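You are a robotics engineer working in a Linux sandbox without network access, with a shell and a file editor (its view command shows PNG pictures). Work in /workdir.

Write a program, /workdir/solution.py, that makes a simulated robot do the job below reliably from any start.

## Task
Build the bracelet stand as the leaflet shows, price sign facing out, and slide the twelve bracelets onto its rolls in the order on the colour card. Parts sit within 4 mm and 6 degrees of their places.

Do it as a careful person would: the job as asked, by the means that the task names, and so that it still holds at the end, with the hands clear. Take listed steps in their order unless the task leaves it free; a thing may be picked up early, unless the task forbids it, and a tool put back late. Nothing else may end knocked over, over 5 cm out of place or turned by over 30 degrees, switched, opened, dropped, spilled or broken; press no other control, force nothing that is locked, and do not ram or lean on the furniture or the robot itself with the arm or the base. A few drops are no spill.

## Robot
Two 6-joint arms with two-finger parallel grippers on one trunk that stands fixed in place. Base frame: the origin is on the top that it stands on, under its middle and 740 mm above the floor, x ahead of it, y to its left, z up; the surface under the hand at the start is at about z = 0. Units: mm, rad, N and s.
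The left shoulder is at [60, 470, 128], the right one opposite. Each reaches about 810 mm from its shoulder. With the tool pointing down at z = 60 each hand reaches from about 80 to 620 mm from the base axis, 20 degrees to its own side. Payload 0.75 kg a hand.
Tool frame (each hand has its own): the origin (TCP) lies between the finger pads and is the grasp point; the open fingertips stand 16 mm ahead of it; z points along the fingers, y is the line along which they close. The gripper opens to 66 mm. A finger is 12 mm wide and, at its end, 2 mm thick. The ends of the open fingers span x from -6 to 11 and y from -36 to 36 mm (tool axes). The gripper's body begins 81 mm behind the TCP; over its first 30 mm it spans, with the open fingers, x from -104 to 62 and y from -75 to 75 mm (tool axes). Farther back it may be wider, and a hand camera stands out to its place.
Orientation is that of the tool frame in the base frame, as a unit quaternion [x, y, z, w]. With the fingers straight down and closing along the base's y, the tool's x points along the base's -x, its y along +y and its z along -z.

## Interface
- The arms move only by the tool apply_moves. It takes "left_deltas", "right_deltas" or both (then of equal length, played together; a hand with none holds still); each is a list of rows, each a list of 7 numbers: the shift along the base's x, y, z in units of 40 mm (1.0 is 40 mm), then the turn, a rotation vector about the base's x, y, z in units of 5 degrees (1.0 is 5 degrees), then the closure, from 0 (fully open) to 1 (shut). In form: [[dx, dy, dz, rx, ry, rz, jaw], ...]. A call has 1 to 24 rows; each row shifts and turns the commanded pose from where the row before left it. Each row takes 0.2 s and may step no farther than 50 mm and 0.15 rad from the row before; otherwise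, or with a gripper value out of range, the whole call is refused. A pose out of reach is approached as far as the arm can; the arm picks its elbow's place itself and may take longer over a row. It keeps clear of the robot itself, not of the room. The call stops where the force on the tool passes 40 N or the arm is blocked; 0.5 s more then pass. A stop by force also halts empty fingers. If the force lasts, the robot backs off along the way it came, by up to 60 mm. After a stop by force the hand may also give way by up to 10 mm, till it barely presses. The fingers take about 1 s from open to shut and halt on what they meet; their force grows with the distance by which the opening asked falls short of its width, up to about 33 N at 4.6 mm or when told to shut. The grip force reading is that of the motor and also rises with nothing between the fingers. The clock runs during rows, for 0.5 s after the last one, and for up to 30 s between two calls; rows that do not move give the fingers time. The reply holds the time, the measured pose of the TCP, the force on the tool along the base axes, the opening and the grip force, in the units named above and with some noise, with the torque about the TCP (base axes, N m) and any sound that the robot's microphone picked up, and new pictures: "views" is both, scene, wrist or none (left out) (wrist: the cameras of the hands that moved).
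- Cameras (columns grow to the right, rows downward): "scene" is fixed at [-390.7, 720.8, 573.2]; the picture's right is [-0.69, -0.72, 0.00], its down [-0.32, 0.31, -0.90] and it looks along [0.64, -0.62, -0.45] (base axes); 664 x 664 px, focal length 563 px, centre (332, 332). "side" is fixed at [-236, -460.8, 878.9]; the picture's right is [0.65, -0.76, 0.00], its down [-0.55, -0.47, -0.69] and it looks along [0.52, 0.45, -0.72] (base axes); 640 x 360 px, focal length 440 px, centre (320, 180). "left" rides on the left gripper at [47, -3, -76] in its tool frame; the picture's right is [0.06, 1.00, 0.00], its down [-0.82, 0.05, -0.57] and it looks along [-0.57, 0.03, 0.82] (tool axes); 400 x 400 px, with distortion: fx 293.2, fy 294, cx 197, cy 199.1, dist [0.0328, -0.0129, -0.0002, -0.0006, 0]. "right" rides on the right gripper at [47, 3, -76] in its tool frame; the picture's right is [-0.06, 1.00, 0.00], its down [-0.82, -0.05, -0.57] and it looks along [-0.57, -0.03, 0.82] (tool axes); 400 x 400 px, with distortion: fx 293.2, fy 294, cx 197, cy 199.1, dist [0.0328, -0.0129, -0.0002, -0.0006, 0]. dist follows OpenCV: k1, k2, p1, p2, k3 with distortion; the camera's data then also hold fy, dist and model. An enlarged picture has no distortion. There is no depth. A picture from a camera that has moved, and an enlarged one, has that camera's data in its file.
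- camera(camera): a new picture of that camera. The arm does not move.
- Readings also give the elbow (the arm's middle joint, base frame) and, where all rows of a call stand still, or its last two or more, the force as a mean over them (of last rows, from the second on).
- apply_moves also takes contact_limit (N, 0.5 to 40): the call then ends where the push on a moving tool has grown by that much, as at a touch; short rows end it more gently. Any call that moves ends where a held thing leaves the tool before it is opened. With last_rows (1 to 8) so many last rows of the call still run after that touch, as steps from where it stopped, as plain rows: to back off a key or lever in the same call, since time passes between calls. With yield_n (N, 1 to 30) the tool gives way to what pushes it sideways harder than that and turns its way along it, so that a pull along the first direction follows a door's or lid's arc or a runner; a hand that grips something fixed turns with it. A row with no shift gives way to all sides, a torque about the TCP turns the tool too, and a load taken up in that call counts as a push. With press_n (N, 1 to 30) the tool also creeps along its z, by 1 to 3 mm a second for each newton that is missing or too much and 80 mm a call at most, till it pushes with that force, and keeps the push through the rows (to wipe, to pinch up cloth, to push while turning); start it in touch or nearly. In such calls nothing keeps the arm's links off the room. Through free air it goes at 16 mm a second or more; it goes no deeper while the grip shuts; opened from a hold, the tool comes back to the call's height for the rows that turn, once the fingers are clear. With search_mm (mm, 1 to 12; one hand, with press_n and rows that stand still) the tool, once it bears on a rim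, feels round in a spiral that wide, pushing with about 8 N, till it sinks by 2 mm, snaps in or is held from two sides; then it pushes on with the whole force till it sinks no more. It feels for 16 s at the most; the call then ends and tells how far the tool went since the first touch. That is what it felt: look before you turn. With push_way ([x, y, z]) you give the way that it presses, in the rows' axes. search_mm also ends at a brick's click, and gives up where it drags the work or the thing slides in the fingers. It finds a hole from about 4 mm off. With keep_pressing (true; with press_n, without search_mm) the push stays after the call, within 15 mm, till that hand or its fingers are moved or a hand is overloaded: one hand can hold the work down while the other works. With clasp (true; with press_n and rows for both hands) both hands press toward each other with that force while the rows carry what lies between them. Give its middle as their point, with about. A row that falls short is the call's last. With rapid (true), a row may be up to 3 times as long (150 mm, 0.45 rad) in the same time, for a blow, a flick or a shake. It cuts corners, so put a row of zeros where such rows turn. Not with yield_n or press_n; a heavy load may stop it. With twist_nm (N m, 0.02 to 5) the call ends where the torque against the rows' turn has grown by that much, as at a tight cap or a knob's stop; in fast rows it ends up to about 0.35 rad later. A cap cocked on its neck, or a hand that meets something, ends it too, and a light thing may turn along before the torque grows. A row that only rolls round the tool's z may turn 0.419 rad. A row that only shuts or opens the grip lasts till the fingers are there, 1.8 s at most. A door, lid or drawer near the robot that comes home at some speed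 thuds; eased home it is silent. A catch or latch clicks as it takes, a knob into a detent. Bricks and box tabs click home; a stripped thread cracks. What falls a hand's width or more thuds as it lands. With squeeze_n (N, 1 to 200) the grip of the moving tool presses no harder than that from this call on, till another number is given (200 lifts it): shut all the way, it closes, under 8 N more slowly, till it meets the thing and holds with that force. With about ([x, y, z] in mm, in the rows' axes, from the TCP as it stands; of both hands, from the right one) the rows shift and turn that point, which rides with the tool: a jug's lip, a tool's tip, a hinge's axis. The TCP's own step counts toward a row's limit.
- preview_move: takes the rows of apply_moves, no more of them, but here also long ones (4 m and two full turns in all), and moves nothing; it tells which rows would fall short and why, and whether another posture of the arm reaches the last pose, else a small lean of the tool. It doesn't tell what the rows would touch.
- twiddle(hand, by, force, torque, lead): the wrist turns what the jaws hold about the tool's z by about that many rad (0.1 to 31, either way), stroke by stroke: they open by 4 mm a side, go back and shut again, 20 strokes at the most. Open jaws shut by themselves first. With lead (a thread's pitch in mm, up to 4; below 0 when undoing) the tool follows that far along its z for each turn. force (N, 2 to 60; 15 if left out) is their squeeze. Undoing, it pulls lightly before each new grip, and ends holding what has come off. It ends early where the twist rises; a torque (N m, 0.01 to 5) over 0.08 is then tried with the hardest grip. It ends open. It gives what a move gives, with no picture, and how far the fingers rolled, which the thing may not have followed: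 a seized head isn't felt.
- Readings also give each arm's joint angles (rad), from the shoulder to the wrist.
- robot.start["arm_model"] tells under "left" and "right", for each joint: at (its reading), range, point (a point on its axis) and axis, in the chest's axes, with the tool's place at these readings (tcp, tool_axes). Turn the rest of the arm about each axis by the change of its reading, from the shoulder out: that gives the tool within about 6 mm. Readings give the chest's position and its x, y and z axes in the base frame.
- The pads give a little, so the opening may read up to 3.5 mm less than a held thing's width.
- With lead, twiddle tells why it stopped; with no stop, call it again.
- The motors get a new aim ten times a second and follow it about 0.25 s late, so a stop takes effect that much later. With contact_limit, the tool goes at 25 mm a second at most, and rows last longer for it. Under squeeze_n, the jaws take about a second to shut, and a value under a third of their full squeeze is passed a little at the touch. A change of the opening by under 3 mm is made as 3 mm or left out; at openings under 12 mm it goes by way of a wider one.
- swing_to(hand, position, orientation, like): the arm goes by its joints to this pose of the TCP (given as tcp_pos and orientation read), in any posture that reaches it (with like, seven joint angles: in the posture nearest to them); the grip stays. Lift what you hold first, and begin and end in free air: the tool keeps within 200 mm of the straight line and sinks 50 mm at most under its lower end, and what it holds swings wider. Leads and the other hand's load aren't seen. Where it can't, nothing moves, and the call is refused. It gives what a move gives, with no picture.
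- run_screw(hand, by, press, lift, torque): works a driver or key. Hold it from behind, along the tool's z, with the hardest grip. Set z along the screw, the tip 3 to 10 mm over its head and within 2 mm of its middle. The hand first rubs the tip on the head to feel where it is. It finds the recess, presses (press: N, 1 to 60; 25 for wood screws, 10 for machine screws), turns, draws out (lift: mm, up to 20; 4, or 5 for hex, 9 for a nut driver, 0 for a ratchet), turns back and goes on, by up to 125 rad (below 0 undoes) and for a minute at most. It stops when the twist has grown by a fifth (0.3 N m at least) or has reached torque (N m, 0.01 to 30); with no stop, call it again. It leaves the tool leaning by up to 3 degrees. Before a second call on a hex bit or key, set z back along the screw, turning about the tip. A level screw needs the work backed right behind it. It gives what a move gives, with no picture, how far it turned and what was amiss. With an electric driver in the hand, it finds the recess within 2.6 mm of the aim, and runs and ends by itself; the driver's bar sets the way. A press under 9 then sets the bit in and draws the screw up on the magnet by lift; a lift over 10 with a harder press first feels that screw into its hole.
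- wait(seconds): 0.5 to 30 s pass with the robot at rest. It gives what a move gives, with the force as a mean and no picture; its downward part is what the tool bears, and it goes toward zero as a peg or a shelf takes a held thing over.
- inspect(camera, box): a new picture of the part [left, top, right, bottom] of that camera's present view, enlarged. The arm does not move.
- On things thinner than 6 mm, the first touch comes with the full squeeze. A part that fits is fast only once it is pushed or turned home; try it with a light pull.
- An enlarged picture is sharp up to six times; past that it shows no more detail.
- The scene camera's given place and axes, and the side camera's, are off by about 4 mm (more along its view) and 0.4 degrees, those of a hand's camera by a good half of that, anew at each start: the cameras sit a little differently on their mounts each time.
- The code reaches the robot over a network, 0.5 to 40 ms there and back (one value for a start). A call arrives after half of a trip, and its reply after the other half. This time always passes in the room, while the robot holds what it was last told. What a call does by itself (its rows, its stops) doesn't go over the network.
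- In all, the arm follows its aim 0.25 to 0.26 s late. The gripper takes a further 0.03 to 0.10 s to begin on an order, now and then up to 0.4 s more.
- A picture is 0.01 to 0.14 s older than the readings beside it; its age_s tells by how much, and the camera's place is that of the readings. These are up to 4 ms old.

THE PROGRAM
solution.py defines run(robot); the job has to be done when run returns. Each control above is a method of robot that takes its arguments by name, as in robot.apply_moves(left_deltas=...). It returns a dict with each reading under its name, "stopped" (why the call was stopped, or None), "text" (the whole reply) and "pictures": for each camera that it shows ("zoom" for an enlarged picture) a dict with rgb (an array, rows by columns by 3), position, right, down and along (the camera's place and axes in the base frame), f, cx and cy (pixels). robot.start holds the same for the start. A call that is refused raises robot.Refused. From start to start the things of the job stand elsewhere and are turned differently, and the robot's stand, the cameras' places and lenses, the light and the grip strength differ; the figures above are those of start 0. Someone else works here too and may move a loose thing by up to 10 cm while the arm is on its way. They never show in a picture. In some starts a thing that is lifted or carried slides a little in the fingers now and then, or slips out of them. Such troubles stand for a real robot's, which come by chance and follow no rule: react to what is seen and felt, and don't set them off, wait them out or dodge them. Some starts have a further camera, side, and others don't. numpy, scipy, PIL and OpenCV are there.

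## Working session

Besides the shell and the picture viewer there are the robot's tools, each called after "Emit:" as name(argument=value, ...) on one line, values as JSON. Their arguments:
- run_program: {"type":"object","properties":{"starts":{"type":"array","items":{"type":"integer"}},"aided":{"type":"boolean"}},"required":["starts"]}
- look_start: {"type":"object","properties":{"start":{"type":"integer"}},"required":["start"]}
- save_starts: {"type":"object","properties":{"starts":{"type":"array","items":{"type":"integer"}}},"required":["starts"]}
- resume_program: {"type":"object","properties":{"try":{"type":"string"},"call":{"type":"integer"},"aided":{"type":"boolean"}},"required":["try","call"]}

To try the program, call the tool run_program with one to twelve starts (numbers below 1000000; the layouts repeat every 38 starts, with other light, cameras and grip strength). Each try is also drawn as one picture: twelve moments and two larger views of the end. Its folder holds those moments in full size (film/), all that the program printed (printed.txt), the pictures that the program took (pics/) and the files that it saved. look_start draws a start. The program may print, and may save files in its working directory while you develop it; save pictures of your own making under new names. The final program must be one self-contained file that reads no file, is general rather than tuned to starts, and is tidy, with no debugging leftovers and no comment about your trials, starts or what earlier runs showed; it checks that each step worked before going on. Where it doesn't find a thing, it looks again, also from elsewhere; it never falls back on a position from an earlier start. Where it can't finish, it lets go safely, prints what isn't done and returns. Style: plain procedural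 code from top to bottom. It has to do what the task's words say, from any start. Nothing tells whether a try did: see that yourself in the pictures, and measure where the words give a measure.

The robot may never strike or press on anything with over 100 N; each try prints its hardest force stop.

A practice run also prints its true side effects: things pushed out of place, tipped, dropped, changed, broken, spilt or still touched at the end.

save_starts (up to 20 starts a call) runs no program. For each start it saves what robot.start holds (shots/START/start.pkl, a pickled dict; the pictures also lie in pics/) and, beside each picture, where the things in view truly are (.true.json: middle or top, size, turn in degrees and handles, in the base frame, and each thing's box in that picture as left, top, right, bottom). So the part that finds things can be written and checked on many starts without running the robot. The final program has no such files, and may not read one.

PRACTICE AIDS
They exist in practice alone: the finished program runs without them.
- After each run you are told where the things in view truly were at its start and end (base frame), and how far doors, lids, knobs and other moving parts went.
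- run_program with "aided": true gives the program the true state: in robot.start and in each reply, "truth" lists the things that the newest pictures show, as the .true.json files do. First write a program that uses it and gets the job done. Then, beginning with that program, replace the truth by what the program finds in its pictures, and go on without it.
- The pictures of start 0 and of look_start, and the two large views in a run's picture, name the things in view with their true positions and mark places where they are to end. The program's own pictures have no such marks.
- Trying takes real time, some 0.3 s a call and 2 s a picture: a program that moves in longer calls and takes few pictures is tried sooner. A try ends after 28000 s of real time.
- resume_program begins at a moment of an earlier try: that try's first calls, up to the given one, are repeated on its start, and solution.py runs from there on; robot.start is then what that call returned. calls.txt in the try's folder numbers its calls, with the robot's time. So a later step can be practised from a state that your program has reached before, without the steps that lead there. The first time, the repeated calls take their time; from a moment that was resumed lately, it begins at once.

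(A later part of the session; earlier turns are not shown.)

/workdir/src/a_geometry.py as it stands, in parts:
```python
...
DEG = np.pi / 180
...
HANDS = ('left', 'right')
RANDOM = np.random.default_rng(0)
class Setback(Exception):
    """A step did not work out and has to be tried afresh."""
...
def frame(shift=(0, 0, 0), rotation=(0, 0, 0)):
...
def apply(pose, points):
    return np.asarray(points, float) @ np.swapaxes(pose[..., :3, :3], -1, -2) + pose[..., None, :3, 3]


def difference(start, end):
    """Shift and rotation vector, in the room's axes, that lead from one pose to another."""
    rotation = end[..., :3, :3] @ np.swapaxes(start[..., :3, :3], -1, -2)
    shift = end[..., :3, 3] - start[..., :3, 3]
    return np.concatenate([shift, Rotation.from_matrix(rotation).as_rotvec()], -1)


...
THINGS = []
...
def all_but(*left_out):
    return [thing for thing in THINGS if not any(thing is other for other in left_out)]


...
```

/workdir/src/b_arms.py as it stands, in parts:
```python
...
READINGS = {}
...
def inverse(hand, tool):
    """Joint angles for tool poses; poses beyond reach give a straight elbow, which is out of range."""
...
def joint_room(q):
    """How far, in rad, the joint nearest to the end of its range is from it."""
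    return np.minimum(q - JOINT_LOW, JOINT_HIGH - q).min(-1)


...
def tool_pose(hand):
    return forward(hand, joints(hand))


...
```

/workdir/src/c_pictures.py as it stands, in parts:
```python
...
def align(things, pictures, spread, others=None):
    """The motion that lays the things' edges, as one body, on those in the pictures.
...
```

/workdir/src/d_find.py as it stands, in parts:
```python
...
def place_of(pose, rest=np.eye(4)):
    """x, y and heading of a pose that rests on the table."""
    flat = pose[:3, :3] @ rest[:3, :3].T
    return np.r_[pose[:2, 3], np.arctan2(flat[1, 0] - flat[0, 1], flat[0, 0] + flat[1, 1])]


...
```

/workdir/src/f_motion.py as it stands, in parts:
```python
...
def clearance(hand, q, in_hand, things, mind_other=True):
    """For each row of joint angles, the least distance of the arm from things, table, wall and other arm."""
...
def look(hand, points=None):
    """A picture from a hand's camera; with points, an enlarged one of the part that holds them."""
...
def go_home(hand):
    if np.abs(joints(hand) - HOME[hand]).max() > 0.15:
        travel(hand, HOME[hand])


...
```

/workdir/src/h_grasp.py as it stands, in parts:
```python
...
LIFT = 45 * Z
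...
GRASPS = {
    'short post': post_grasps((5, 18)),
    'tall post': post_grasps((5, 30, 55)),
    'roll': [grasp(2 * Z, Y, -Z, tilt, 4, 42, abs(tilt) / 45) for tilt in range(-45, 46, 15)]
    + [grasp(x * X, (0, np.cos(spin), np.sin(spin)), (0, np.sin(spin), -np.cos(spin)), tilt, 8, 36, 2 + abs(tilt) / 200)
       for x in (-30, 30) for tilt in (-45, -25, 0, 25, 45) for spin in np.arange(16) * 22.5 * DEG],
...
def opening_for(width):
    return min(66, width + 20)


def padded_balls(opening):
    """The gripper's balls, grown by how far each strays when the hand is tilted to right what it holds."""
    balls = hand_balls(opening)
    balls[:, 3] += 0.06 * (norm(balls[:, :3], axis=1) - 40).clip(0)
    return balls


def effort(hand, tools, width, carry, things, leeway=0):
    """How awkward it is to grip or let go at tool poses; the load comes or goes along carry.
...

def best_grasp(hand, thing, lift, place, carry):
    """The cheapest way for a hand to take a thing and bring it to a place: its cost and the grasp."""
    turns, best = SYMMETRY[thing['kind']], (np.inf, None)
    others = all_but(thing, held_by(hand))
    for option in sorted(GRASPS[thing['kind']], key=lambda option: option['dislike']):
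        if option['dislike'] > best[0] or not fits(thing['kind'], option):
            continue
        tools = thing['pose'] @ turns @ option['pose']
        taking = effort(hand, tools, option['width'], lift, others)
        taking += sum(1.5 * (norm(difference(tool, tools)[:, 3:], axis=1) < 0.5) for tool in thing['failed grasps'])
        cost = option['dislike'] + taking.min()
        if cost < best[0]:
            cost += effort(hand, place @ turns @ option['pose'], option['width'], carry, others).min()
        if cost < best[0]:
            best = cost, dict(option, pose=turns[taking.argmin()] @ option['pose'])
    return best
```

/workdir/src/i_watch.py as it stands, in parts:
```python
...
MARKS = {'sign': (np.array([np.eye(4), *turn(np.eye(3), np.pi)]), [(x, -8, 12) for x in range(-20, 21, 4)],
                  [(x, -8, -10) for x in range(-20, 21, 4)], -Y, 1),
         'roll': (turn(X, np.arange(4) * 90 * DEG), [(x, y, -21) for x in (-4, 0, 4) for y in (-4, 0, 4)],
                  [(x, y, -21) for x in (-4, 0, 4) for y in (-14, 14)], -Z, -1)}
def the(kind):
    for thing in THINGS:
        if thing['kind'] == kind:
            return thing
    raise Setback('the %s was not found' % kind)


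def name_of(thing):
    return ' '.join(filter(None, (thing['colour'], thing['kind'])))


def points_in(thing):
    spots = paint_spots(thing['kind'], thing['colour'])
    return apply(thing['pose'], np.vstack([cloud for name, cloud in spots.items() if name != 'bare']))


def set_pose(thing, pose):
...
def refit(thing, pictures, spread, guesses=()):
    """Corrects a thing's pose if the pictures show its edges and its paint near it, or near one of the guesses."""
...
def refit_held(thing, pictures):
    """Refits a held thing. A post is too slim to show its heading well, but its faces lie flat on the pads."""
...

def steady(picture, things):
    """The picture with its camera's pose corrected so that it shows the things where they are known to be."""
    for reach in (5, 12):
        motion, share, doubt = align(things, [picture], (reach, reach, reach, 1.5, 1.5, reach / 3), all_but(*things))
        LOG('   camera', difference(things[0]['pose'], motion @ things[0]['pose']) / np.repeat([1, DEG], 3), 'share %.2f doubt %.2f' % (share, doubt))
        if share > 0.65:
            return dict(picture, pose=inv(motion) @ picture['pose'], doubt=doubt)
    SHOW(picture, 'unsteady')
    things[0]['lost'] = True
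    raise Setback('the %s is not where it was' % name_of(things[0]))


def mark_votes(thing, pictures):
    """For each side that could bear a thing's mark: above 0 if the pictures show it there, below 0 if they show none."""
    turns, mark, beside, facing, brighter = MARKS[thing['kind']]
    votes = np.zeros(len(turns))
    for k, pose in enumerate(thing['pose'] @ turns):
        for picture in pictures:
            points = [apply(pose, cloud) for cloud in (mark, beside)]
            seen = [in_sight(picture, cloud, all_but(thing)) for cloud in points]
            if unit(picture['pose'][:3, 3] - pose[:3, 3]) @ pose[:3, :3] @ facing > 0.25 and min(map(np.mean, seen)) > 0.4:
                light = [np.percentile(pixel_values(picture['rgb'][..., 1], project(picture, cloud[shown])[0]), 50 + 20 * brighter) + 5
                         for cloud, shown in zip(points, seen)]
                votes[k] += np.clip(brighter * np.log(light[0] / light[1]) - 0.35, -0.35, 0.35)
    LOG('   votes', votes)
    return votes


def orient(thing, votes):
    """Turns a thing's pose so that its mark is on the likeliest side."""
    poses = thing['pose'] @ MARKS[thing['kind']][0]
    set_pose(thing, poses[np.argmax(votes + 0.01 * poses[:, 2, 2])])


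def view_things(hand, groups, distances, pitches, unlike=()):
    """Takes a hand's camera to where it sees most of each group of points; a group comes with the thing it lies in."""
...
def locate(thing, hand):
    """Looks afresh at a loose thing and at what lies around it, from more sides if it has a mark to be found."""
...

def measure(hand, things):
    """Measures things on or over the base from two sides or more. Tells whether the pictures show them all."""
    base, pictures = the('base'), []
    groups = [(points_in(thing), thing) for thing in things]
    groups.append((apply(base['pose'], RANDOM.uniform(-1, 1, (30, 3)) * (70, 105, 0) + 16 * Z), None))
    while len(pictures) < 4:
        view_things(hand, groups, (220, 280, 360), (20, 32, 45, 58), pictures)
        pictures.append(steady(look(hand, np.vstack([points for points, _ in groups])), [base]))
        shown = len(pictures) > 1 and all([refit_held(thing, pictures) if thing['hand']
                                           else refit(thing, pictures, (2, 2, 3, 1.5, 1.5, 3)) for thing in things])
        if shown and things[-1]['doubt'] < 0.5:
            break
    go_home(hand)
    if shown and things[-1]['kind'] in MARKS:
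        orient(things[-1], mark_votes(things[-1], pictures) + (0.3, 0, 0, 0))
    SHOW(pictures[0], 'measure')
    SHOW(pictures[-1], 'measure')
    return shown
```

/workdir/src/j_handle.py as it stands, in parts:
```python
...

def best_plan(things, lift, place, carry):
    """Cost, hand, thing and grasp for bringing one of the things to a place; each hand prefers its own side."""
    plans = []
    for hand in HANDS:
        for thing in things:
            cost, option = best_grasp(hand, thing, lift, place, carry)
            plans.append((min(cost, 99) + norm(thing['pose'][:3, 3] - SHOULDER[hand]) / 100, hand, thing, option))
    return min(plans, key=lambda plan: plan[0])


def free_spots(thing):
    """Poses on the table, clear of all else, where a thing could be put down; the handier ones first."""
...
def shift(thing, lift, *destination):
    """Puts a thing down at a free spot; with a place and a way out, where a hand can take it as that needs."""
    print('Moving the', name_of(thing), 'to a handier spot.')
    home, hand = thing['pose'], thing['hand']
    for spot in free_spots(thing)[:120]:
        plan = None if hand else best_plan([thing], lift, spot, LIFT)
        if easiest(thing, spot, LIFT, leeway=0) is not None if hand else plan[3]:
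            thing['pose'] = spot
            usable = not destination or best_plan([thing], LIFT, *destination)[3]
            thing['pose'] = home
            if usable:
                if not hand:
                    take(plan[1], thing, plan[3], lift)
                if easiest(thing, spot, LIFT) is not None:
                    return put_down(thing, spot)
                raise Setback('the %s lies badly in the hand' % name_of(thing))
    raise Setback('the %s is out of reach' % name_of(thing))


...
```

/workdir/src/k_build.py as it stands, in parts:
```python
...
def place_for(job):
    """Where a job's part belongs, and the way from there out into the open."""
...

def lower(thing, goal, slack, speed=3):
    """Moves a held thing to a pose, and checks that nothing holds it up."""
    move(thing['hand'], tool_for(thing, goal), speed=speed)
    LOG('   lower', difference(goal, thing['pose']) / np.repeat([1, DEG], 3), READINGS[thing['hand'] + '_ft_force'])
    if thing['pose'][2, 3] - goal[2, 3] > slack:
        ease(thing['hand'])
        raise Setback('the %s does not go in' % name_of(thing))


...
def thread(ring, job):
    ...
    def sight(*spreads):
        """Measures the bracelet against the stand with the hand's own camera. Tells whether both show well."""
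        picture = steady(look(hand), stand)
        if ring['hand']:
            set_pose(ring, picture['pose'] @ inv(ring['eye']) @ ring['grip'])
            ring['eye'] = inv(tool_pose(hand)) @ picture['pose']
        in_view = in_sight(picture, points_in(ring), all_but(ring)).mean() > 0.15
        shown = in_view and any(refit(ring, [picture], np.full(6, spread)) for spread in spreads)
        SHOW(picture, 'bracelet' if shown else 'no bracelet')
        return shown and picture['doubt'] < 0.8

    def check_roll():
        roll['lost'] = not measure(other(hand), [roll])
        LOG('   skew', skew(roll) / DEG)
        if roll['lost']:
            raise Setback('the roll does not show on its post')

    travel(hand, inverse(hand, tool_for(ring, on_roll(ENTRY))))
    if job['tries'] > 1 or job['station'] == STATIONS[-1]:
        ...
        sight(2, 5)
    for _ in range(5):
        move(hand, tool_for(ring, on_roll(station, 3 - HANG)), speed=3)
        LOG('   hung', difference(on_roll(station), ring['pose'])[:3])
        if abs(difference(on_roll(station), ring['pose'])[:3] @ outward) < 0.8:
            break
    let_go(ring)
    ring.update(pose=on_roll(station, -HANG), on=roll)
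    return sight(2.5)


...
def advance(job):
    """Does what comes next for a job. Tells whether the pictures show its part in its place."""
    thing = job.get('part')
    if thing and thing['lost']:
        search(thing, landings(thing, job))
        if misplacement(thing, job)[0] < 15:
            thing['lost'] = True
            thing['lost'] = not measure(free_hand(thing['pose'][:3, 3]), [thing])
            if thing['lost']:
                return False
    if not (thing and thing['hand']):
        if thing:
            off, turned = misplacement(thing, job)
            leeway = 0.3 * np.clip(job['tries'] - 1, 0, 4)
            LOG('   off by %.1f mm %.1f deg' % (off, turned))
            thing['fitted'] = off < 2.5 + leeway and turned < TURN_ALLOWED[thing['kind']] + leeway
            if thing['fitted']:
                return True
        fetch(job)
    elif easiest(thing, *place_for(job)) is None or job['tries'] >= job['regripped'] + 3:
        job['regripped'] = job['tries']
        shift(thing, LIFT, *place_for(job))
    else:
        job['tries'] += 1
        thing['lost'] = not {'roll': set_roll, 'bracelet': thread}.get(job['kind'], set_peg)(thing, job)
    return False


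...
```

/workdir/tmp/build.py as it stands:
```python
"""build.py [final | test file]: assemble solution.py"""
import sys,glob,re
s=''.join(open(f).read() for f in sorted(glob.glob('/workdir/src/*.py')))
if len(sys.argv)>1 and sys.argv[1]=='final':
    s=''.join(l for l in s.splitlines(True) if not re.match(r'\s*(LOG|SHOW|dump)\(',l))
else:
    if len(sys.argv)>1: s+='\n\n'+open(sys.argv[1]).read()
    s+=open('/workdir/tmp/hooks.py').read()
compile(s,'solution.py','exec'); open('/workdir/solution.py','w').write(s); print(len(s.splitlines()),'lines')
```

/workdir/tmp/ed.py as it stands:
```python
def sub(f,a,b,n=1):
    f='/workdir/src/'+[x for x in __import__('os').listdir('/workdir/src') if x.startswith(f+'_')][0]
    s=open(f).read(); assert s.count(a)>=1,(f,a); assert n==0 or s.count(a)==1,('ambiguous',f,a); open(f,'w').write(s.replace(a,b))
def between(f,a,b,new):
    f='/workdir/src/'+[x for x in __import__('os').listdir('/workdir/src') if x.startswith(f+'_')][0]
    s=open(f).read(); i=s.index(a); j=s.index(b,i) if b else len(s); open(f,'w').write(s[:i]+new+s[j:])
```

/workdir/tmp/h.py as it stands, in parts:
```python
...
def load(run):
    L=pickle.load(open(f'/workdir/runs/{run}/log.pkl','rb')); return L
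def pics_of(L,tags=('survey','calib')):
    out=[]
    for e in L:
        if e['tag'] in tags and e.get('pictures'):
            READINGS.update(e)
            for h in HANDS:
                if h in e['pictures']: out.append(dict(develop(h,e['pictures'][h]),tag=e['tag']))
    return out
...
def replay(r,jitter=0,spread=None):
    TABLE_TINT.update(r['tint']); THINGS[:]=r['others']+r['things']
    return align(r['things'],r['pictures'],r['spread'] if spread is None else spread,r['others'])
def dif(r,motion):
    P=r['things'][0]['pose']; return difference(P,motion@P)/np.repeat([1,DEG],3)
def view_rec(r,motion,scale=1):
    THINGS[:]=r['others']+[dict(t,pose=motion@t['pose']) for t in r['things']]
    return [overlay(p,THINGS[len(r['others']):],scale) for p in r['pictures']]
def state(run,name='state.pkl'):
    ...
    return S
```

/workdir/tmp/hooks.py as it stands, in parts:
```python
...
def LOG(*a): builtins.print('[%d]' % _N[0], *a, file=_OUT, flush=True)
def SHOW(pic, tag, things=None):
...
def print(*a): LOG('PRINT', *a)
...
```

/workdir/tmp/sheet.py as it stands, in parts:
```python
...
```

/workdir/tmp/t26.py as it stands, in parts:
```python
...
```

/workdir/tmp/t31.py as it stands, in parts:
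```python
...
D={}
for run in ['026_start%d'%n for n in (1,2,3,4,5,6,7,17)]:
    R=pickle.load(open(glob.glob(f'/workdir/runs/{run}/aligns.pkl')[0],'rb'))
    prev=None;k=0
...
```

Emit:
resume_program(try="026_start1", call=239, aided=true)

```text
start 1: the program ran to its end; ended at 837 s after 145 calls; force stops 0; side effects: none; picture: runs/032_start1/film.png
truly, at the start (base frame, mm): weighted stand base middle [384.0, 30.0, 15.0], turned -89.0 degrees; short oak post middle [521.0, 232.0, 57.0], turned -92.0 degrees; velvet roll middle [377.0, -312.0, 21.0], turned -95.0 degrees; studded bracelet middle [417.0, 399.0, 10.0], turned 58.0 degrees; studded bracelet middle [549.0, 119.0, 10.0], turned -60.0 degrees; studded bracelet middle [180.0, -29.0, 10.0], turned -18.0 degrees; studded bracelet middle [378.0, -113.0, 10.0], turned 8.0 degrees; studded bracelet middle [168.0, -184.0, 10.0], turned -128.0 degrees; studded bracelet middle [590.0, -29.0, 10.0], turned -44.0 degrees; tall oak post middle [523.0, 296.0, 95.0], turned -92.0 degrees; velvet roll middle [478.0, -222.0, 21.0], turned 89.0 degrees; studded bracelet middle [99.0, 287.0, 10.0], turned 47.0 degrees; studded bracelet middle [197.0, 313.0, 10.0], turned -144.0 degrees; studded bracelet middle [166.0, 148.0, 10.0], turned -95.0 degrees; studded bracelet middle [290.0, -325.0, 32.0], turned -90.0 degrees; studded bracelet middle [125.0, -301.0, 10.0], turned -146.0 degrees
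truly, at the end (base frame, mm): weighted stand base middle [384.0, 30.0, 15.0], turned -89.0 degrees; short oak post middle [349.0, 30.0, 61.0], turned -180.0 degrees; velvet roll middle [349.0, 30.0, 116.0], turned 90.0 degrees; studded bracelet middle [348.0, 102.0, 109.0], turned 91.0 degrees; studded bracelet middle [348.0, 80.0, 109.0], turned 91.0 degrees; studded bracelet middle [348.0, 56.0, 109.0], turned 91.0 degrees; studded bracelet middle [349.0, 0.0, 109.0], turned -89.0 degrees; studded bracelet middle [349.0, -20.0, 109.0], turned -90.0 degrees; studded bracelet middle [349.0, -42.0, 109.0], turned -91.0 degrees; tall oak post middle [523.0, 296.0, 95.0], turned -92.0 degrees; velvet roll middle [478.0, -222.0, 21.0], turned 89.0 degrees; studded bracelet middle [99.0, 287.0, 10.0], turned 47.0 degrees; studded bracelet middle [197.0, 313.0, 10.0], turned -144.0 degrees; studded bracelet middle [166.0, 148.0, 10.0], turned -95.0 degrees; studded bracelet middle [290.0, -325.0, 32.0], turned -90.0 degrees; studded bracelet middle [125.0, -301.0, 10.0], turned -146.0 degrees
```

```bash
cd /workdir; grep -h "==\|MEAS\|TRUE\|PRINT\|real\|Error" runs/032*/out.txt | sed "s/'//g; s/[(),]//g; s/  */ /g" | cut -c1-220
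```

```text
[240] MEASURED [yellow [-29.7 -36.1 94.9] red [25.6 -36.1 93.2] orange [-53.8 -36.6 89.0]]
[240] TRUE [roll [-0.6 -35.0 101.0] elet [-54.6 -35.1 94.0] elet [-26.6 -35.5 94.0] elet [29.4 -35.5 94.0]]
[250] MEASURED [yellow [-27.4 -34.4 94.4] red [28.9 -35.3 94.8] orange [-55.1 -34.3 94.2]]
[250] TRUE [roll [-0.6 -35.0 101.0] elet [-54.6 -35.1 94.0] elet [-26.6 -35.5 94.0] elet [29.4 -35.5 94.0]]
[257] MEASURED [yellow [-26.2 -35.6 95.0] red [29.7 -35.0 94.6] orange [-54.0 -35.5 94.6]]
[257] TRUE [roll [-0.6 -35.0 101.0] elet [-54.6 -35.1 94.0] elet [-26.6 -35.5 94.0] elet [29.4 -35.5 94.0]]
[257] == green bracelet 50
[282] MEASURED [yellow [-26.2 -35.6 95.0] red [29.7 -35.0 94.6] orange [-54.0 -35.5 94.6] green [48.5 -35.8 94.1]]
[282] TRUE [roll [-0.6 -35.0 101.0] elet [-54.6 -35.1 94.0] elet [-26.6 -35.5 94.0] elet [29.4 -35.5 94.0] elet [50.4 -35.9 94.0]]
[289] MEASURED [yellow [-26.7 -35.3 94.3] red [29.5 -35.4 94.1] orange [-54.5 -35.1 94.3] green [50.5 -34.7 93.9]]
[289] TRUE [roll [-0.6 -35.0 101.0] elet [-54.6 -35.1 94.0] elet [-26.6 -35.5 94.0] elet [29.4 -35.5 94.0] elet [50.4 -35.9 94.0]]
[289] == teal bracelet -72
[338] MEASURED [yellow [-24.2 -33.1 94.3] red [31.9 -33.5 93.5] orange [-52.0 -32.7 94.5] green [52.9 -32.9 93.1] teal [-73.5 -34.5 95.5]]
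[338] TRUE [roll [-0.6 -35.0 101.0] elet [-72.6 -34.7 94.0] elet [-50.6 -35.1 94.0] elet [-26.6 -35.5 94.0] elet [28.4 -35.5 94.0] elet [49.4 -35.9 94.0]]
[345] MEASURED [yellow [-27.9 -35.0 95.6] red [28.0 -36.1 95.2] orange [-51.6 -35.0 94.7] green [50.4 -35.4 92.9] teal [-72.9 -34.8 93.8]]
[345] TRUE [roll [-0.6 -35.0 101.0] elet [-72.6 -34.7 94.0] elet [-50.6 -35.1 94.0] elet [-26.6 -35.5 94.0] elet [28.4 -35.5 94.0] elet [49.4 -35.9 94.0]]
[345] == purple bracelet 72
[377] MEASURED [yellow [-27.6 -34.8 95.5] red [28.3 -36.2 95.0] orange [-51.2 -34.6 94.6] green [50.8 -35.7 92.8] teal [-72.6 -34.3 93.8] purple [72.3 -35.1 95.4]]
[377] TRUE [roll [-0.6 -35.0 101.0] elet [-72.6 -34.7 94.0] elet [-50.6 -35.1 94.0] elet [-26.6 -35.5 94.0] elet [29.4 -35.5 94.0] elet [49.4 -35.9 94.0] elet [71.4 -36.3 94.0]]
[384] MEASURED [yellow [-26.1 -35.0 94.6] red [29.6 -35.7 91.4] orange [-50.1 -35.2 94.8] green [52.0 -34.5 94.2] teal [-71.7 -35.2 94.3] purple [72.1 -34.5 94.2]]
[384] TRUE [roll [-0.6 -35.0 101.0] elet [-72.6 -34.7 94.0] elet [-50.6 -35.1 94.0] elet [-26.6 -35.5 94.0] elet [29.4 -35.5 94.0] elet [49.4 -35.9 94.0] elet [71.4 -36.3 94.0]]
[384] real time 294 cpu 26
```

```bash
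cd /workdir; awk '/== short/{f=1} /== yellow/{f=0} f' runs/026_start1/out.txt | grep "==\|off by\|PRINT\|refit\|camera" | cut -c1-120 | sed 's/  */ /g' | tail -22; cd tmp; cat > t32.py <<'E'
from h import *
for run in ['026_start%d'%n for n in (1,2,3,4,5,6,7,17)]:
    out=[]
    for f in sorted(glob.glob(f'/workdir/runs/{run}/s[0-9]*.pkl'),key=lambda f:int(f.split('/s')[-1][:-4])):
        S=pickle.load(open(f,'rb')); J=S['JOBS']; base=[t for t in S['THINGS'] if t['kind']=='base'][0]['pose']
        n=sum(bool(j.get('part',{}).get('fitted')) for j in J)
        if n in (2,8,10,16):
            k=0 if n<9 else 8
            p,r=(inv(base)@J[k+i]['part']['pose'] for i in (0,1))
            out.append('p%s t%.1f r%s'%(np.round(p[:3,3]-(0,-35 if k==0 else 65,46 if k==0 else 83.5),1),np.degrees(np.arccos(p[2,2])),np.round(r[:3,3]-(0,-35 if k==0 else 65,101 if k==0 else 176),1)))
    print(run[4:],' | '.join(out).replace('  ',' '))
E
python3 t32.py
```

```text
[74] refit short post [ 1.12 0.57 -1.1 -0.79 0.1 -0.47] share 0.90 paint 0.94 doubt 0.17
[86] camera [-1.35 -1.15 2.39 -0.19 -0.23 -0.25] share 0.99 doubt 0.19
[90] camera [ 0.9 2.32 1.92 -0.17 -0.83 0.23] share 0.94 doubt 0.23
[90] refit short post [-0.14 -0.34 0.33 0.25 0.25 -0.44] share 0.94 paint 0.99 doubt 0.20
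[92] off by 0.5 mm 0.6 deg
[92] == roll 
[94] refit roll [ 1.25 4.68 0.03 0.01 -0.28 -0.34] share 0.99 paint 0.76 doubt 0.98
[94] refit rack [-0.96 1. -0.54 -0.07 0.29 1.99] share 0.77 paint 0.72 doubt 0.83
[94] refit yellow bracelet [-1.02 1.9 1.08 -0.02 -0. 1.64] share 0.86 paint 0.97 doubt 1.02
[94] refit roll [ 0.1 3.21 -0.07 0.01 -0.2 0.09] share 0.95 paint 0.94 doubt 0.47
[97] refit roll [ 0.48 -3.98 0.2 0.03 -0.03 -0.07] share 0.96 paint 0.87 doubt 0.40
[101] refit roll [-2.36 3.58 2.07 0.35 -0.01 0.1 ] share 0.97 paint 0.95 doubt 0.37
[105] refit roll [ 2.38 -2.01 -1.01 -0.58 -0.01 0.03] share 0.99 paint 0.98 doubt 0.36
[115] camera [-1.04 -1.39 2.53 0.03 -0.2 -0.25] share 0.94 doubt 0.31
[118] camera [ 1.52 0.57 1.84 0.12 -0.52 0.19] share 0.92 doubt 0.40
[118] refit short post [-0.36 0.54 0.87 -0.67 -0.34 0.67] share 0.85 paint 0.91 doubt 0.16
[118] refit roll [ 0.49 2.26 -3.69 -0.2 1.91 0.75] share 0.66 paint 0.81 doubt 0.24
[134] camera [-0.04 0.83 3.21 0.43 -0.58 -0.64] share 0.96 doubt 0.54
[137] camera [ 6.98 1.62 0.02 0.16 -0.59 -0.5 ] share 0.70 doubt 0.34
[137] refit short post [-2.93 1.93 -0.04 0.12 -0.1 -0.39] share 0.90 paint 0.98 doubt 3.00
[137] refit roll [-2.07 1.92 -0.5 -0.04 1.55 0.61] share 0.68 paint 0.90 doubt 0.18
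[139] off by 1.1 mm 1.7 deg
start1 p[-2.2 -3.4 1.2] t0.4 r[-2.6 -2.6 0.7] | p[-2.2 -3.4 1.2] t0.4 r[-0.4 1.4 0.2] | p[-0.  0.2 1.6] t0.2 r[-0.  0.7 0.5] | p[-0.  0.2 1.6] t0.2 r[ 0.4 -0.6 1.2]
start2 p[-0.1 -0.7 0.5] t0.0 r[ 0.5 -0.5 0.6] | p[-0.1 -0.7 0.5] t0.0 r[ 0.3 -0.7 -0.2] | p[0.2 0.1 0.9] t0.1 r[ 1.5 -0.9 1. ] | p[0.2 0.1 0.9] t0.1 r[ 0.7 -0.2 0.6]
start3 p[0.1 0.2 0.9] t0.3 r[-0.3 0.3 1. ] | p[0.1 0.2 0.9] t0.3 r[-1. -0.3 0.4] | p[-0.1 -0.4 0.6] t0.2 r[-0.2 -0.7 0.9] | p[-0.1 -0.4 0.6] t0.2 r[-0.8 -0.7 1. ]
start4 p[-0.5 -0.2 0.8] t0.1 r[-0.4 0.1 0.8] | p[-0.5 -0.2 0.8] t0.1 r[0.9 0.3 0.9] | p[0.1 0.6 1. ] t0.0 r[0.3 1. 1. ] | p[0.1 0.6 1. ] t0.0 r[-0.9 -0.1 1. ]
start5 p[0. 0.3 0.7] t0.2 r[-0.  0.7 1. ] | p[0. 0.3 0.7] t0.2 r[ 0.1 -0.3 1. ] | p[-1.1 -0.3 1.7] t0.6 r[-2.2 0.8 1.1] | p[-1.1 -0.3 1.7] t0.6 r[-1.4 -0.6 1.5]
start6 p[1. 1.3 0.6] t1.0 r[0.9 0.7 0.8] | p[1. 1.3 0.6] t1.0 r[ 1. -0.4 0.1] | p[0. 1.7 1.5] t0.7 r[-0.6 1.5 0.1] | p[0. 1.7 1.5] t0.7 r[-0.7 1.8 -0.3]
start7 p[ 0.2 -0.  0.5] t0.3 r[-0.  0.1 0.9] | p[ 0.2 -0.  0.5] t0.3 r[-0.2 -0.2 0.7] | p[-0.7 -0.2 1.2] t0.3 r[-0.8 -1.1 1.4] | p[-0.7 -0.2 1.2] t0.3 r[-0.5 -0.3 0.8]
start17 p[-0.1 -0.  0.7] t0.3 r[-0.3 -0.6 0.7] | p[-0.1 -0.  0.7] t0.3 r[ 2. -0.9 4.2] | p[-0. -1.  1.2] t0.5 r[-0.4 -1.8 1.2] | p[-0. -1.  1.2] t0.5 r[-0.4 -0.8 0.3]
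```

```bash
cd /workdir/tmp; cat > t33.py <<'E'
from h import *
import h
ims=[];S=[]
for run in ['026_start%d'%n for n in (1,2,3,4,5,6,7,17)]:
    R=pickle.load(open(glob.glob(f'/workdir/runs/{run}/aligns.pkl')[0],'rb'))
    for r in R:
        if len(r['things'])==1 and r['things'][0]['kind']=='base' and r['spread'][3]==1.5:
            S.append(r['res'][1:])
            if r['res'][1]<.82:
                r['pictures']=[dict(p,rgb=p['rgb'].astype(np.float32),paints={}) for p in r['pictures']]
                print(run,r['N'],r['spread'][0],dif(r,r['res'][0]).round(1),np.round(r['res'][1:],2), [round(replay(r)[1],2) for _ in range(3)])
                if len(ims)<12: ims.append(cv2.resize(view_rec(r,r['res'][0])[0],(400,400)))
print(len(S),np.percentile(np.array(S),[2,10,50,90,98],axis=0))
while len(ims)%4: ims.append(ims[0]*0)
cv2.imwrite('o.png',np.vstack([np.hstack(ims[i:i+4]) for i in range(0,len(ims),4)]))
E
python3 t33.py
```

```text
026_start1 137 5 [ 7.   1.6  0.   0.2 -0.6 -0.5] [0.7  0.34] [np.float64(0.97), np.float64(0.97), np.float64(0.97)]
026_start1 173 5 [ 6.8  1.9 -0.3  0.2 -0.5 -0.5] [0.71 0.33] [np.float64(0.71), np.float64(0.71), np.float64(0.71)]
026_start1 302 5 [-1.6 -3.8 -3.3 -1.1 -1.8  1.3] [0.74 0.93] [np.float64(0.74), np.float64(0.75), np.float64(0.74)]
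026_start2 800 5 [-0.2  7.3 -3.4  0.   0.4  0.4] [0.81 0.49] [np.float64(0.81), np.float64(0.81), np.float64(0.81)]
026_start5 421 5 [ 3.6  3.2 -2.4 -0.2 -0.3 -0.2] [0.74 0.57] [np.float64(0.76), np.float64(0.75), np.float64(0.74)]
026_start5 736 5 [-3.3  5.6  6.6  0.6 -0.5 -0.4] [0.8  0.43] [np.float64(0.8), np.float64(0.8), np.float64(0.8)]
026_start6 653 5 [-0.7 -0.3  2.5 -0.6  0.4 -0.1] [0.76 0.41] [np.float64(0.82), np.float64(0.81), np.float64(0.82)]
319 [[0.82 0.22]
 [0.9  0.27]
 [0.96 0.4 ]
 [0.99 0.62]
 [1.   1.08]]
```

View /workdir/tmp/o.png

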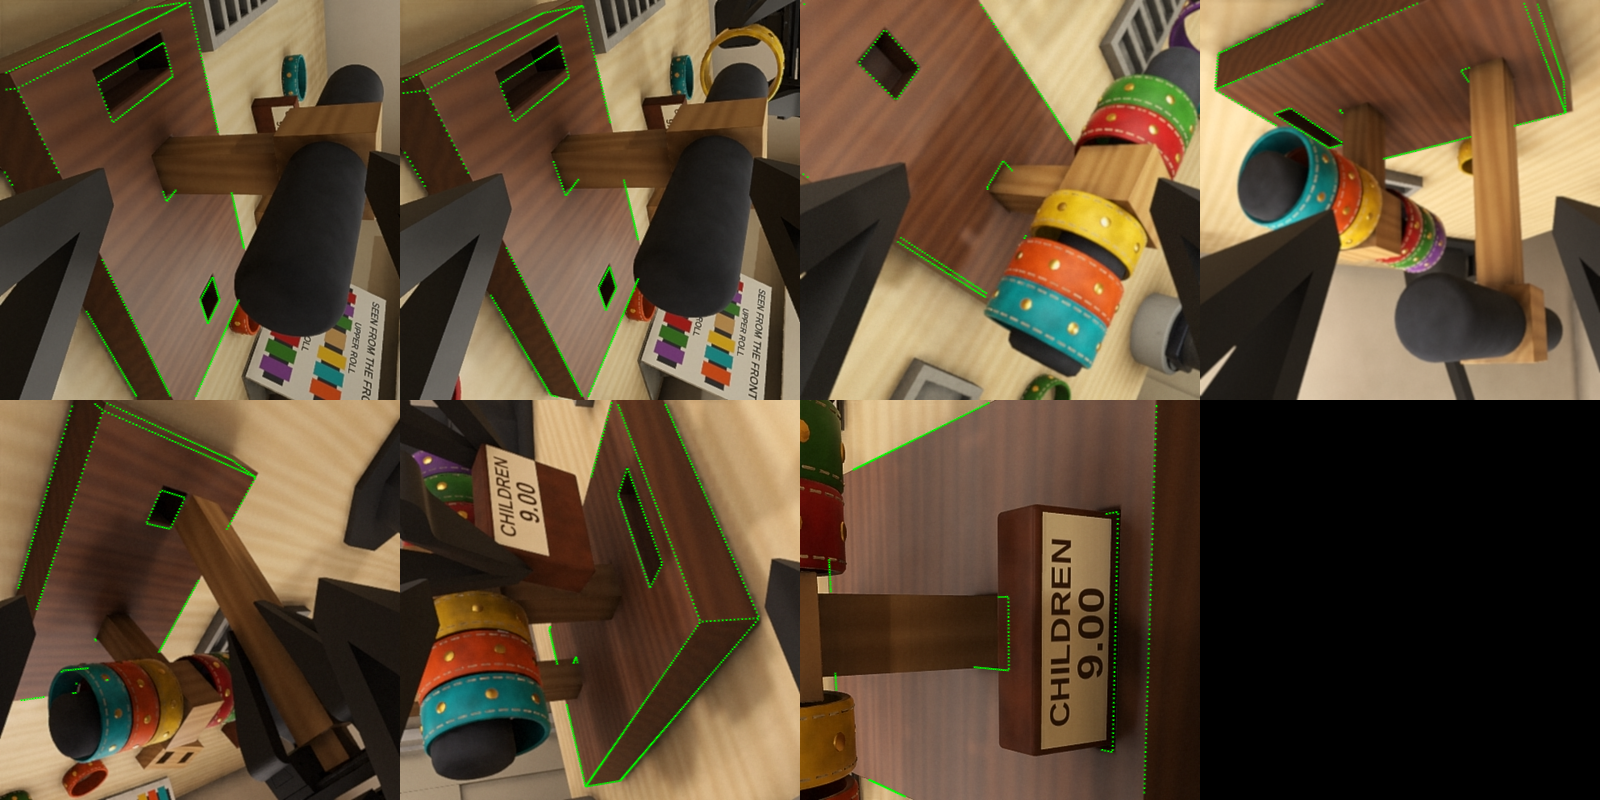

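```bash
cd /workdir/tmp; cat > t34.py <<'E'
from h import *
import h
n=0;G=[]
for run in ['026_start%d'%n for n in (1,2,3,4,5,6,7,17)]:
    R=pickle.load(open(glob.glob(f'/workdir/runs/{run}/aligns.pkl')[0],'rb'))
    for r in R:
        if r['spread'][3]==1.5 and r['spread'][0]==5 and any(t['kind']=='base' for t in r['things']):
            n+=1
            if len(r['things'])>1: G.append(r['res'][1:])
            if r['res'][1]<(.82 if len(r['things'])==1 else .76):
                r['pictures']=[dict(p,rgb=p['rgb'].astype(np.float32),paints={}) for p in r['pictures']]
                res=[replay(r,spread=s) for s in ((2,2,2,.6,.6,.6),(3,3,3,1,1,1),(5,5,5,1.5,1.5,1.7),(8,8,8,1.5,1.5,2.7),(12,12,12,1.5,1.5,4))]
                b=max(res,key=lambda x:x[1])
                print(run[4:],r['N'],len(r['things']),'%.2f'%r['res'][1],np.round([x[1] for x in res],2),(dif(r,b[0])-dif(r,r['res'][0]))[:3].round(1))
print(n,np.percentile(np.array(G),[2,10,50,90,98],axis=0).T)
E
python3 t34.py
```

```text
start1 137 1 0.70 [0.97 0.98 0.97 0.98 0.7 ] [-5.3 -2.1  1.7]
start1 156 3 0.66 [0.73 0.7  0.68 0.69 0.72] [0.1 0.8 0.4]
start1 158 3 0.66 [0.69 0.63 0.69 0.67 0.67] [ 0.  0. -0.]
start1 162 3 0.75 [0.76 0.76 0.77 0.75 0.78] [0.  0.2 0.1]
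start1 173 1 0.71 [0.96 0.71 0.71 0.96 0.96] [-5.4 -2.2  1.8]
start1 210 3 0.67 [0.66 0.6  0.73 0.71 0.71] [-0.  0. -0.]
start1 259 3 0.74 [0.8  0.79 0.8  0.8  0.81] [-0. -0.  0.]
start1 302 1 0.74 [0.95 0.75 0.74 0.76 0.74] [0.4 3.6 5.1]
start1 312 3 0.74 [0.76 0.74 0.74 0.74 0.74] [ 0.2 -0.   0. ]
start1 438 4 0.64 [0.66 0.67 0.68 0.67 0.65] [-0.1  0.1  0. ]
start1 507 4 0.74 [0.75 0.77 0.75 0.77 0.77] [-1.  -2.3  1.1]
start1 534 4 0.65 [0.64 0.68 0.68 0.69 0.69] [ 0.  -0.1 -0.1]
start1 539 4 0.71 [0.72 0.71 0.71 0.69 0.69] [-2.1 10.7  3.9]
start1 575 4 0.74 [0.83 0.83 0.74 0.81 0.83] [-0.9  3.5  2.7]
start2 292 3 0.71 [0.68 0.72 0.73 0.87 0.74] [ 3.  -7.4  4.7]
start2 294 3 0.72 [0.87 0.85 0.85 0.87 0.87] [0. 0. 0.]
start2 340 3 0.69 [0.71 0.71 0.73 0.73 0.7 ] [0. 0. 0.]
start2 361 3 0.67 [0.82 0.85 0.79 0.84 0.84] [-0. -0. -0.]
start2 382 3 0.63 [0.87 0.49 0.63 0.87 0.81] [ 0.   0.9 -3. ]
start2 425 3 0.76 [0.87 0.83 0.83 0.83 0.83] [0.3 0.5 0.1]
start2 444 3 0.76 [0.78 0.79 0.8  0.79 0.79] [ 0.  0. -0.]
start2 450 3 0.75 [0.74 0.75 0.73 0.73 0.74] [0. 0. 0.]
start2 467 3 0.65 [0.99 0.65 0.65 0.66 0.99] [ 0.3  1.1 -2.8]
start2 473 3 0.72 [0.77 0.77 0.78 0.79 0.79] [-0.  -0.1  0.1]
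start2 800 1 0.81 [0.87 0.87 0.81 0.81 0.87] [-0.5 -7.   2.9]
start2 822 4 0.74 [0.9  0.92 0.9  0.91 0.9 ] [-0.6  0.8 -0. ]
start2 895 4 0.76 [0.77 0.76 0.76 0.77 0.76] [-0.   0.1 -0.2]
start4 228 3 0.76 [0.77 0.79 0.79 0.79 0.81] [-0. -0.  0.]
start5 191 3 0.75 [0.82 0.8  0.81 0.8  0.8 ] [-0.  0. -0.]
start5 250 3 0.74 [0.72 0.73 0.73 0.73 0.73] [-0. -0. -0.]
start5 299 3 0.73 [0.79 0.78 0.73 0.69 0.78] [1.6 2.3 0.5]
start5 421 1 0.74 [0.93 0.93 0.74 0.93 0.74] [-3.6 -1.5  1.9]
start5 563 4 0.76 [0.76 0.77 0.76 0.75 0.76] [-0.  0.  0.]
start5 590 4 0.67 [0.71 0.67 0.68 0.68 0.68] [ 2.3 -1.8  0.2]
start5 736 1 0.80 [0.81 0.81 0.81 0.8  0.8 ] [ 0.1 -0.1  0. ]
start6 553 4 0.73 [0.69 0.74 0.72 0.72 0.75] [ 0.4 -0.3  0.6]
start6 555 4 0.70 [0.74 0.72 0.72 0.75 0.81] [-1.1  0.1  0. ]
start6 653 1 0.76 [0.82 0.82 0.81 0.82 0.81] [ 0.1 -0.  -0. ]
start17 578 4 0.75 [0.77 0.78 0.78 0.79 0.78] [ 0.  -0.1  0.1]
start17 644 4 0.56 [0.71 0.43 0.72 0.69 0.68] [-0.  -0.1 -0.1]
start17 661 4 0.00 [0 0 0 0 0] [0. 0. 0.]
start17 676 4 0.66 [0.85 0.78 0.83 0.73 0.  ] [ 0.8 -3.1 -5.4]
start17 710 4 0.64 [0.69 0.68 0.66 0.66 0.65] [-0.7  1.7  5.5]
766 [[0.66 0.78 0.9  0.96 0.98]
 [0.12 0.18 0.32 0.76 1.62]]
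```

```bash
cd /workdir/tmp; cat > ed6.py <<'E'
from ed import *
between('i','def steady(','def mark_votes','''def steady(picture, things):
    """The picture with its camera's pose corrected so that it shows the things where they are known to be."""
    fits = []
    for reach in (3, 2, 8, 5, 12):
        fits.append(align(things, [picture], np.minimum(reach * np.repeat([1, 0.35], 3), (12, 12, 12, 1.5, 1.5, 4)), all_but(*things)))
        if fits[-1][1] > 0.89:
            break
    motion, share, doubt = max(fits, key=lambda fit: fit[1])
    LOG('   camera', difference(things[0]['pose'], motion @ things[0]['pose']) / np.repeat([1, DEG], 3), 'share %.2f doubt %.2f' % (share, doubt), len(fits))
    if share < 0.62:
        SHOW(picture, 'unsteady')
        return None
    return dict(picture, pose=inv(motion) @ picture['pose'], doubt=doubt + 5 * max(0.84 - share, 0))


''')
between('i','def measure(',None,'''def measure(hand, things):
    """Measures things on or over the base from two sides or more. Tells whether the pictures show them all."""
    base, taken, pictures, shown = the('base'), [], [], False
    groups = [(points_in(thing), thing) for thing in things]
    groups.append((apply(base['pose'], RANDOM.uniform(-1, 1, (30, 3)) * (70, 105, 0) + 16 * Z), None))
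    while len(taken) < 5 and not (shown and things[-1]['doubt'] < 0.5):
        view_things(hand, groups, (220, 280, 360), (20, 32, 45, 58), taken)
        taken.append(look(hand, np.vstack([points for points, _ in groups])))
        picture = steady(taken[-1], [base])
        if picture and picture['doubt'] < 0.6 + 0.2 * len(taken):
            pictures.append(picture)
            shown = len(pictures) > 1 and all([refit_held(thing, pictures) if thing['hand']
                                               else refit(thing, pictures, (2, 2, 3, 1.5, 1.5, 3)) for thing in things])
    go_home(hand)
    if len(pictures) < 2:
        base['lost'] = True
        raise Setback('the base is not where it was')
    if shown and things[-1]['kind'] in MARKS:
        orient(things[-1], mark_votes(things[-1], pictures) + (0.3, 0, 0, 0))
    SHOW(pictures[0], 'measure')
    SHOW(pictures[-1], 'measure')
    return shown
''')
sub('k','''        picture = steady(look(hand), stand)
        if ring['hand']:
            set_pose(ring, picture['pose'] @ inv(ring['eye']) @ ring['grip'])
            ring['eye'] = inv(tool_pose(hand)) @ picture['pose']
        in_view''','''        picture = steady(look(hand), stand)
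        if picture is None or picture['doubt'] > 1.5:
            return False
        set_pose(ring, picture['pose'] @ inv(ring['eye']) @ ring['grip'])
        ring['eye'] = inv(tool_pose(hand)) @ picture['pose']
        in_view''')
sub('k',"return shown and picture['doubt'] < 0.8","return shown and picture['doubt'] < 1")
sub('k','''    return sight(2.5)
''','''    return measure(hand, [ring])
''')
sub('k','''        if roll['lost']:
            raise Setback('the roll does not show on its post')
''','''        if roll['lost']:
            raise Setback('the roll does not show on its post')
        true_up(job['on'])
''')
sub('k','''def lower(thing''','''def true_up(job):
    """Draws a fitted part toward its place, for its joint has less play than the pictures have doubt."""
    if 'on' in job:
        true_up(job['on'])
    set_pose(job['part'], frame(0.6 * (place_for(job)[0] - job['part']['pose'])[:3, 3]) @ job['part']['pose'])


def lower(thing''')
sub('k','''            if thing['fitted']:
                return True
''','''            if thing['fitted']:
                if thing['kind'] != 'bracelet':
                    true_up(job)
                return True
''')
E
python3 ed6.py; cat t23.py | head -30; grep -A25 "== sign" ../runs/026_start2/out.txt | cut -c1-130 | grep -v "refit\|view\|votes" | head
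```

```text
from t26 import *
S=state('026_start2'); READINGS.update(S['READINGS']); job={'kind':'sign'}
place,carry=place_for(job); t=the('sign'); print(place[:3,3],place_of(place)[2]/DEG,'sign at',t['pose'].round(2))
print([(name_of(o),round(float(distance_to(o,t['pose'][None,:3,3])[0]))) for o in all_but(t) if distance_to(o,t['pose'][None,:3,3])[0]<110])
for hand in HANDS:
    tk=[effort(hand,t['pose']@SYMMETRY['sign']@g['pose'],g['width'],LIFT,all_but(t)).min() for g in GRASPS['sign']]
    pl=[effort(hand,place@SYMMETRY['sign']@g['pose'],g['width'],carry,all_but(t)).min() for g in GRASPS['sign']]
    print('   ',hand,'take',np.round(tk,1),'\n             place',np.round(pl,1))
print([int(fits('sign',g)) for g in GRASPS['sign']])
[996] == sign 
[1006] PRINT Moving the sign to a handier spot.
[1006] PRINT Trying again: the sign is out of reach
[1008]    off by 209.3 mm 3.7 deg
[1016] PRINT Moving the sign to a handier spot.
[1016] PRINT Trying again: the sign is out of reach
[1018]    off by 210.5 mm 3.9 deg
```

```bash
cd /workdir/tmp; python3 t23.py; ls ../runs/026_start2/*locate.jpg | tail -2
```

```text
[411.14  53.4   32.5 ] 146.71313364021117 sign at [[ -0.86  -0.51  -0.   599.29]
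 [  0.51  -0.86   0.01 -31.07]
 [ -0.01   0.     1.    19.32]
 [  0.     0.     0.     1.  ]]
[('card', 110), ('leaflet', 52)]
    left take [inf inf inf inf inf inf inf inf inf inf inf inf inf inf inf inf inf inf inf inf inf inf inf inf inf inf inf inf inf inf inf inf inf inf inf inf inf inf inf inf inf inf
 inf inf] 
             place [1.5 1.2 1.  0.9 0.8 2.7 inf inf inf inf inf inf inf inf inf inf inf inf inf inf inf 2.2 0.9 1.  1.2 inf inf inf inf inf inf inf inf inf inf inf inf inf inf inf inf inf
 inf inf]
    right take [inf inf inf inf inf inf inf inf inf inf inf inf inf inf inf inf inf inf inf inf inf inf inf inf inf inf inf inf inf inf inf inf inf inf inf inf inf inf inf inf inf inf
 inf inf] 
             place [inf inf inf inf inf inf inf inf inf inf inf inf inf inf inf inf inf inf inf inf inf inf inf inf inf inf inf inf inf inf inf inf inf inf inf inf inf inf inf inf inf inf
 inf inf]
[1, 1, 1, 1, 1, 1, 1, 1, 1, 1, 1, 1, 1, 1, 1, 1, 1, 1, 1, 1, 1, 1, 1, 1, 1, 1, 1, 1, 1, 1, 1, 1, 1, 1, 1, 1, 1, 1, 1, 1, 1, 1, 1, 1]
../runs/026_start2/v205_locate.jpg
../runs/026_start2/v206_locate.jpg
```

```bash
cd /workdir/tmp; cat > t35.py <<'E'
from t26 import *
S=state('026_start2'); READINGS.update(S['READINGS']); t=the('sign')
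print([(name_of(o),o['pose'][:3,3].round(),round(place_of(o['pose'])[2]/DEG)) for o in THINGS if o['kind'] in('card','leaflet','base')])
for hand in HANDS:
  for g in GRASPS['sign']:
    tool=t['pose']@g['pose']; q=inverse(hand,np.array([tool,tool@frame(-60*Z),frame(LIFT)@tool])); r=joint_room(q).min()
    if r>-.2:
        c={name_of(o):clearance(hand,q,padded_balls(opening_for(g['width'])),[o],False).min() for o in all_but(t)}
        print(hand,g['width'],tool[:3,2].round(1),'room %.2f'%r,{k:round(float(v)) for k,v in sorted(c.items(),key=lambda kv:kv[1])[:2]})
for n in range(20):
    for f in glob.glob(f'/workdir/shots/{n}/pics/*scene*.true.json'):
        T=json.load(open(f)); T=T if isinstance(T,list) else T.get('things',T)
        print(n,[(x['name'][:8],np.int32(x['centre'][:2]).tolist(),round(x.get('yaw',0))) for x in T if 'sign' in x['name'] or 'card' in x['name'] or 'leaf' in x['name']]) if n<2 else 0
im=[cv2.resize(cv2.imread(f),(500,500)) for f in sorted(glob.glob('/workdir/runs/026_start2/*locate.jpg'))[-2:]]
cv2.imwrite('o.png',np.hstack(im))
E
python3 t35.py
```

```text
[('base', array([364., -18.,  15.]), 147), ('card', array([629., 168.,  72.]), -105), ('leaflet', array([ 610., -295.,  129.]), -90)]
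left 16 [ 0.7 -0.4 -0.5] room 0.04 {'yellow bracelet': 0, 'trunk': 14}
left 16 [ 0.6 -0.4 -0.7] room -0.16 {'trunk': 21, 'foot': 21}
left 16 [ 0.6 -0.4 -0.7] room -0.07 {'base': -10, 'yellow bracelet': 15}
left 16 [ 0.7 -0.4 -0.5] room 0.04 {'base': -27, 'trunk': -20}
right 60 [ 0.3  0.5 -0.8] room 0.17 {'leaflet': -37, 'trunk': 26}
right 60 [ 0.4  0.7 -0.6] room 0.24 {'leaflet': -39, 'trunk': 12}
right 60 [ 0.4  0.7 -0.5] room 0.18 {'leaflet': -46, 'trunk': -15}
right 60 [ 0.4  0.7 -0.5] room 0.18 {'leaflet': -42, 'trunk': 18}
right 60 [ 0.4  0.7 -0.6] room 0.24 {'leaflet': -43, 'trunk': 25}
right 60 [ 0.3  0.5 -0.8] room 0.15 {'leaflet': -46, 'trunk': 25}
0 []
1 []
```

View /workdir/tmp/o.png

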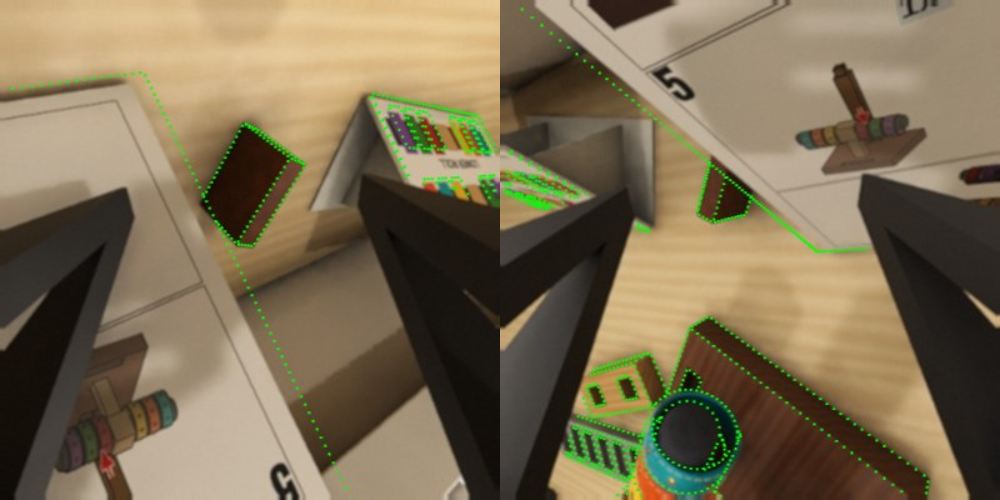

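```bash
cd /workdir/tmp; cat > ed7.py <<'E'
from ed import *
sub('h','def best_grasp(hand, thing, lift, place, carry):','def best_grasp(hand, thing, lift, place, carry, leeway):')
sub('h',"taking = effort(hand, tools, option['width'], lift, others)","taking = effort(hand, tools, option['width'], lift, others, leeway)")
sub('j','def best_plan(things, lift, place, carry):','def best_plan(things, lift, place, carry, leeway=0):')
sub('j','best_grasp(hand, thing, lift, place, carry)','best_grasp(hand, thing, lift, place, carry, leeway)')
sub('j','''    for spot in free_spots(thing)[:120]:
        plan = None if hand else best_plan([thing], lift, spot, LIFT)
''','''    for k, spot in enumerate(free_spots(thing)[:180]):
        plan = None if hand else best_plan([thing], lift, spot, LIFT, leeway=0.8 * (k // 60))
''')
E
python3 ed7.py; cd ..; python3 tmp/build.py
```

```text
2037 lines
```

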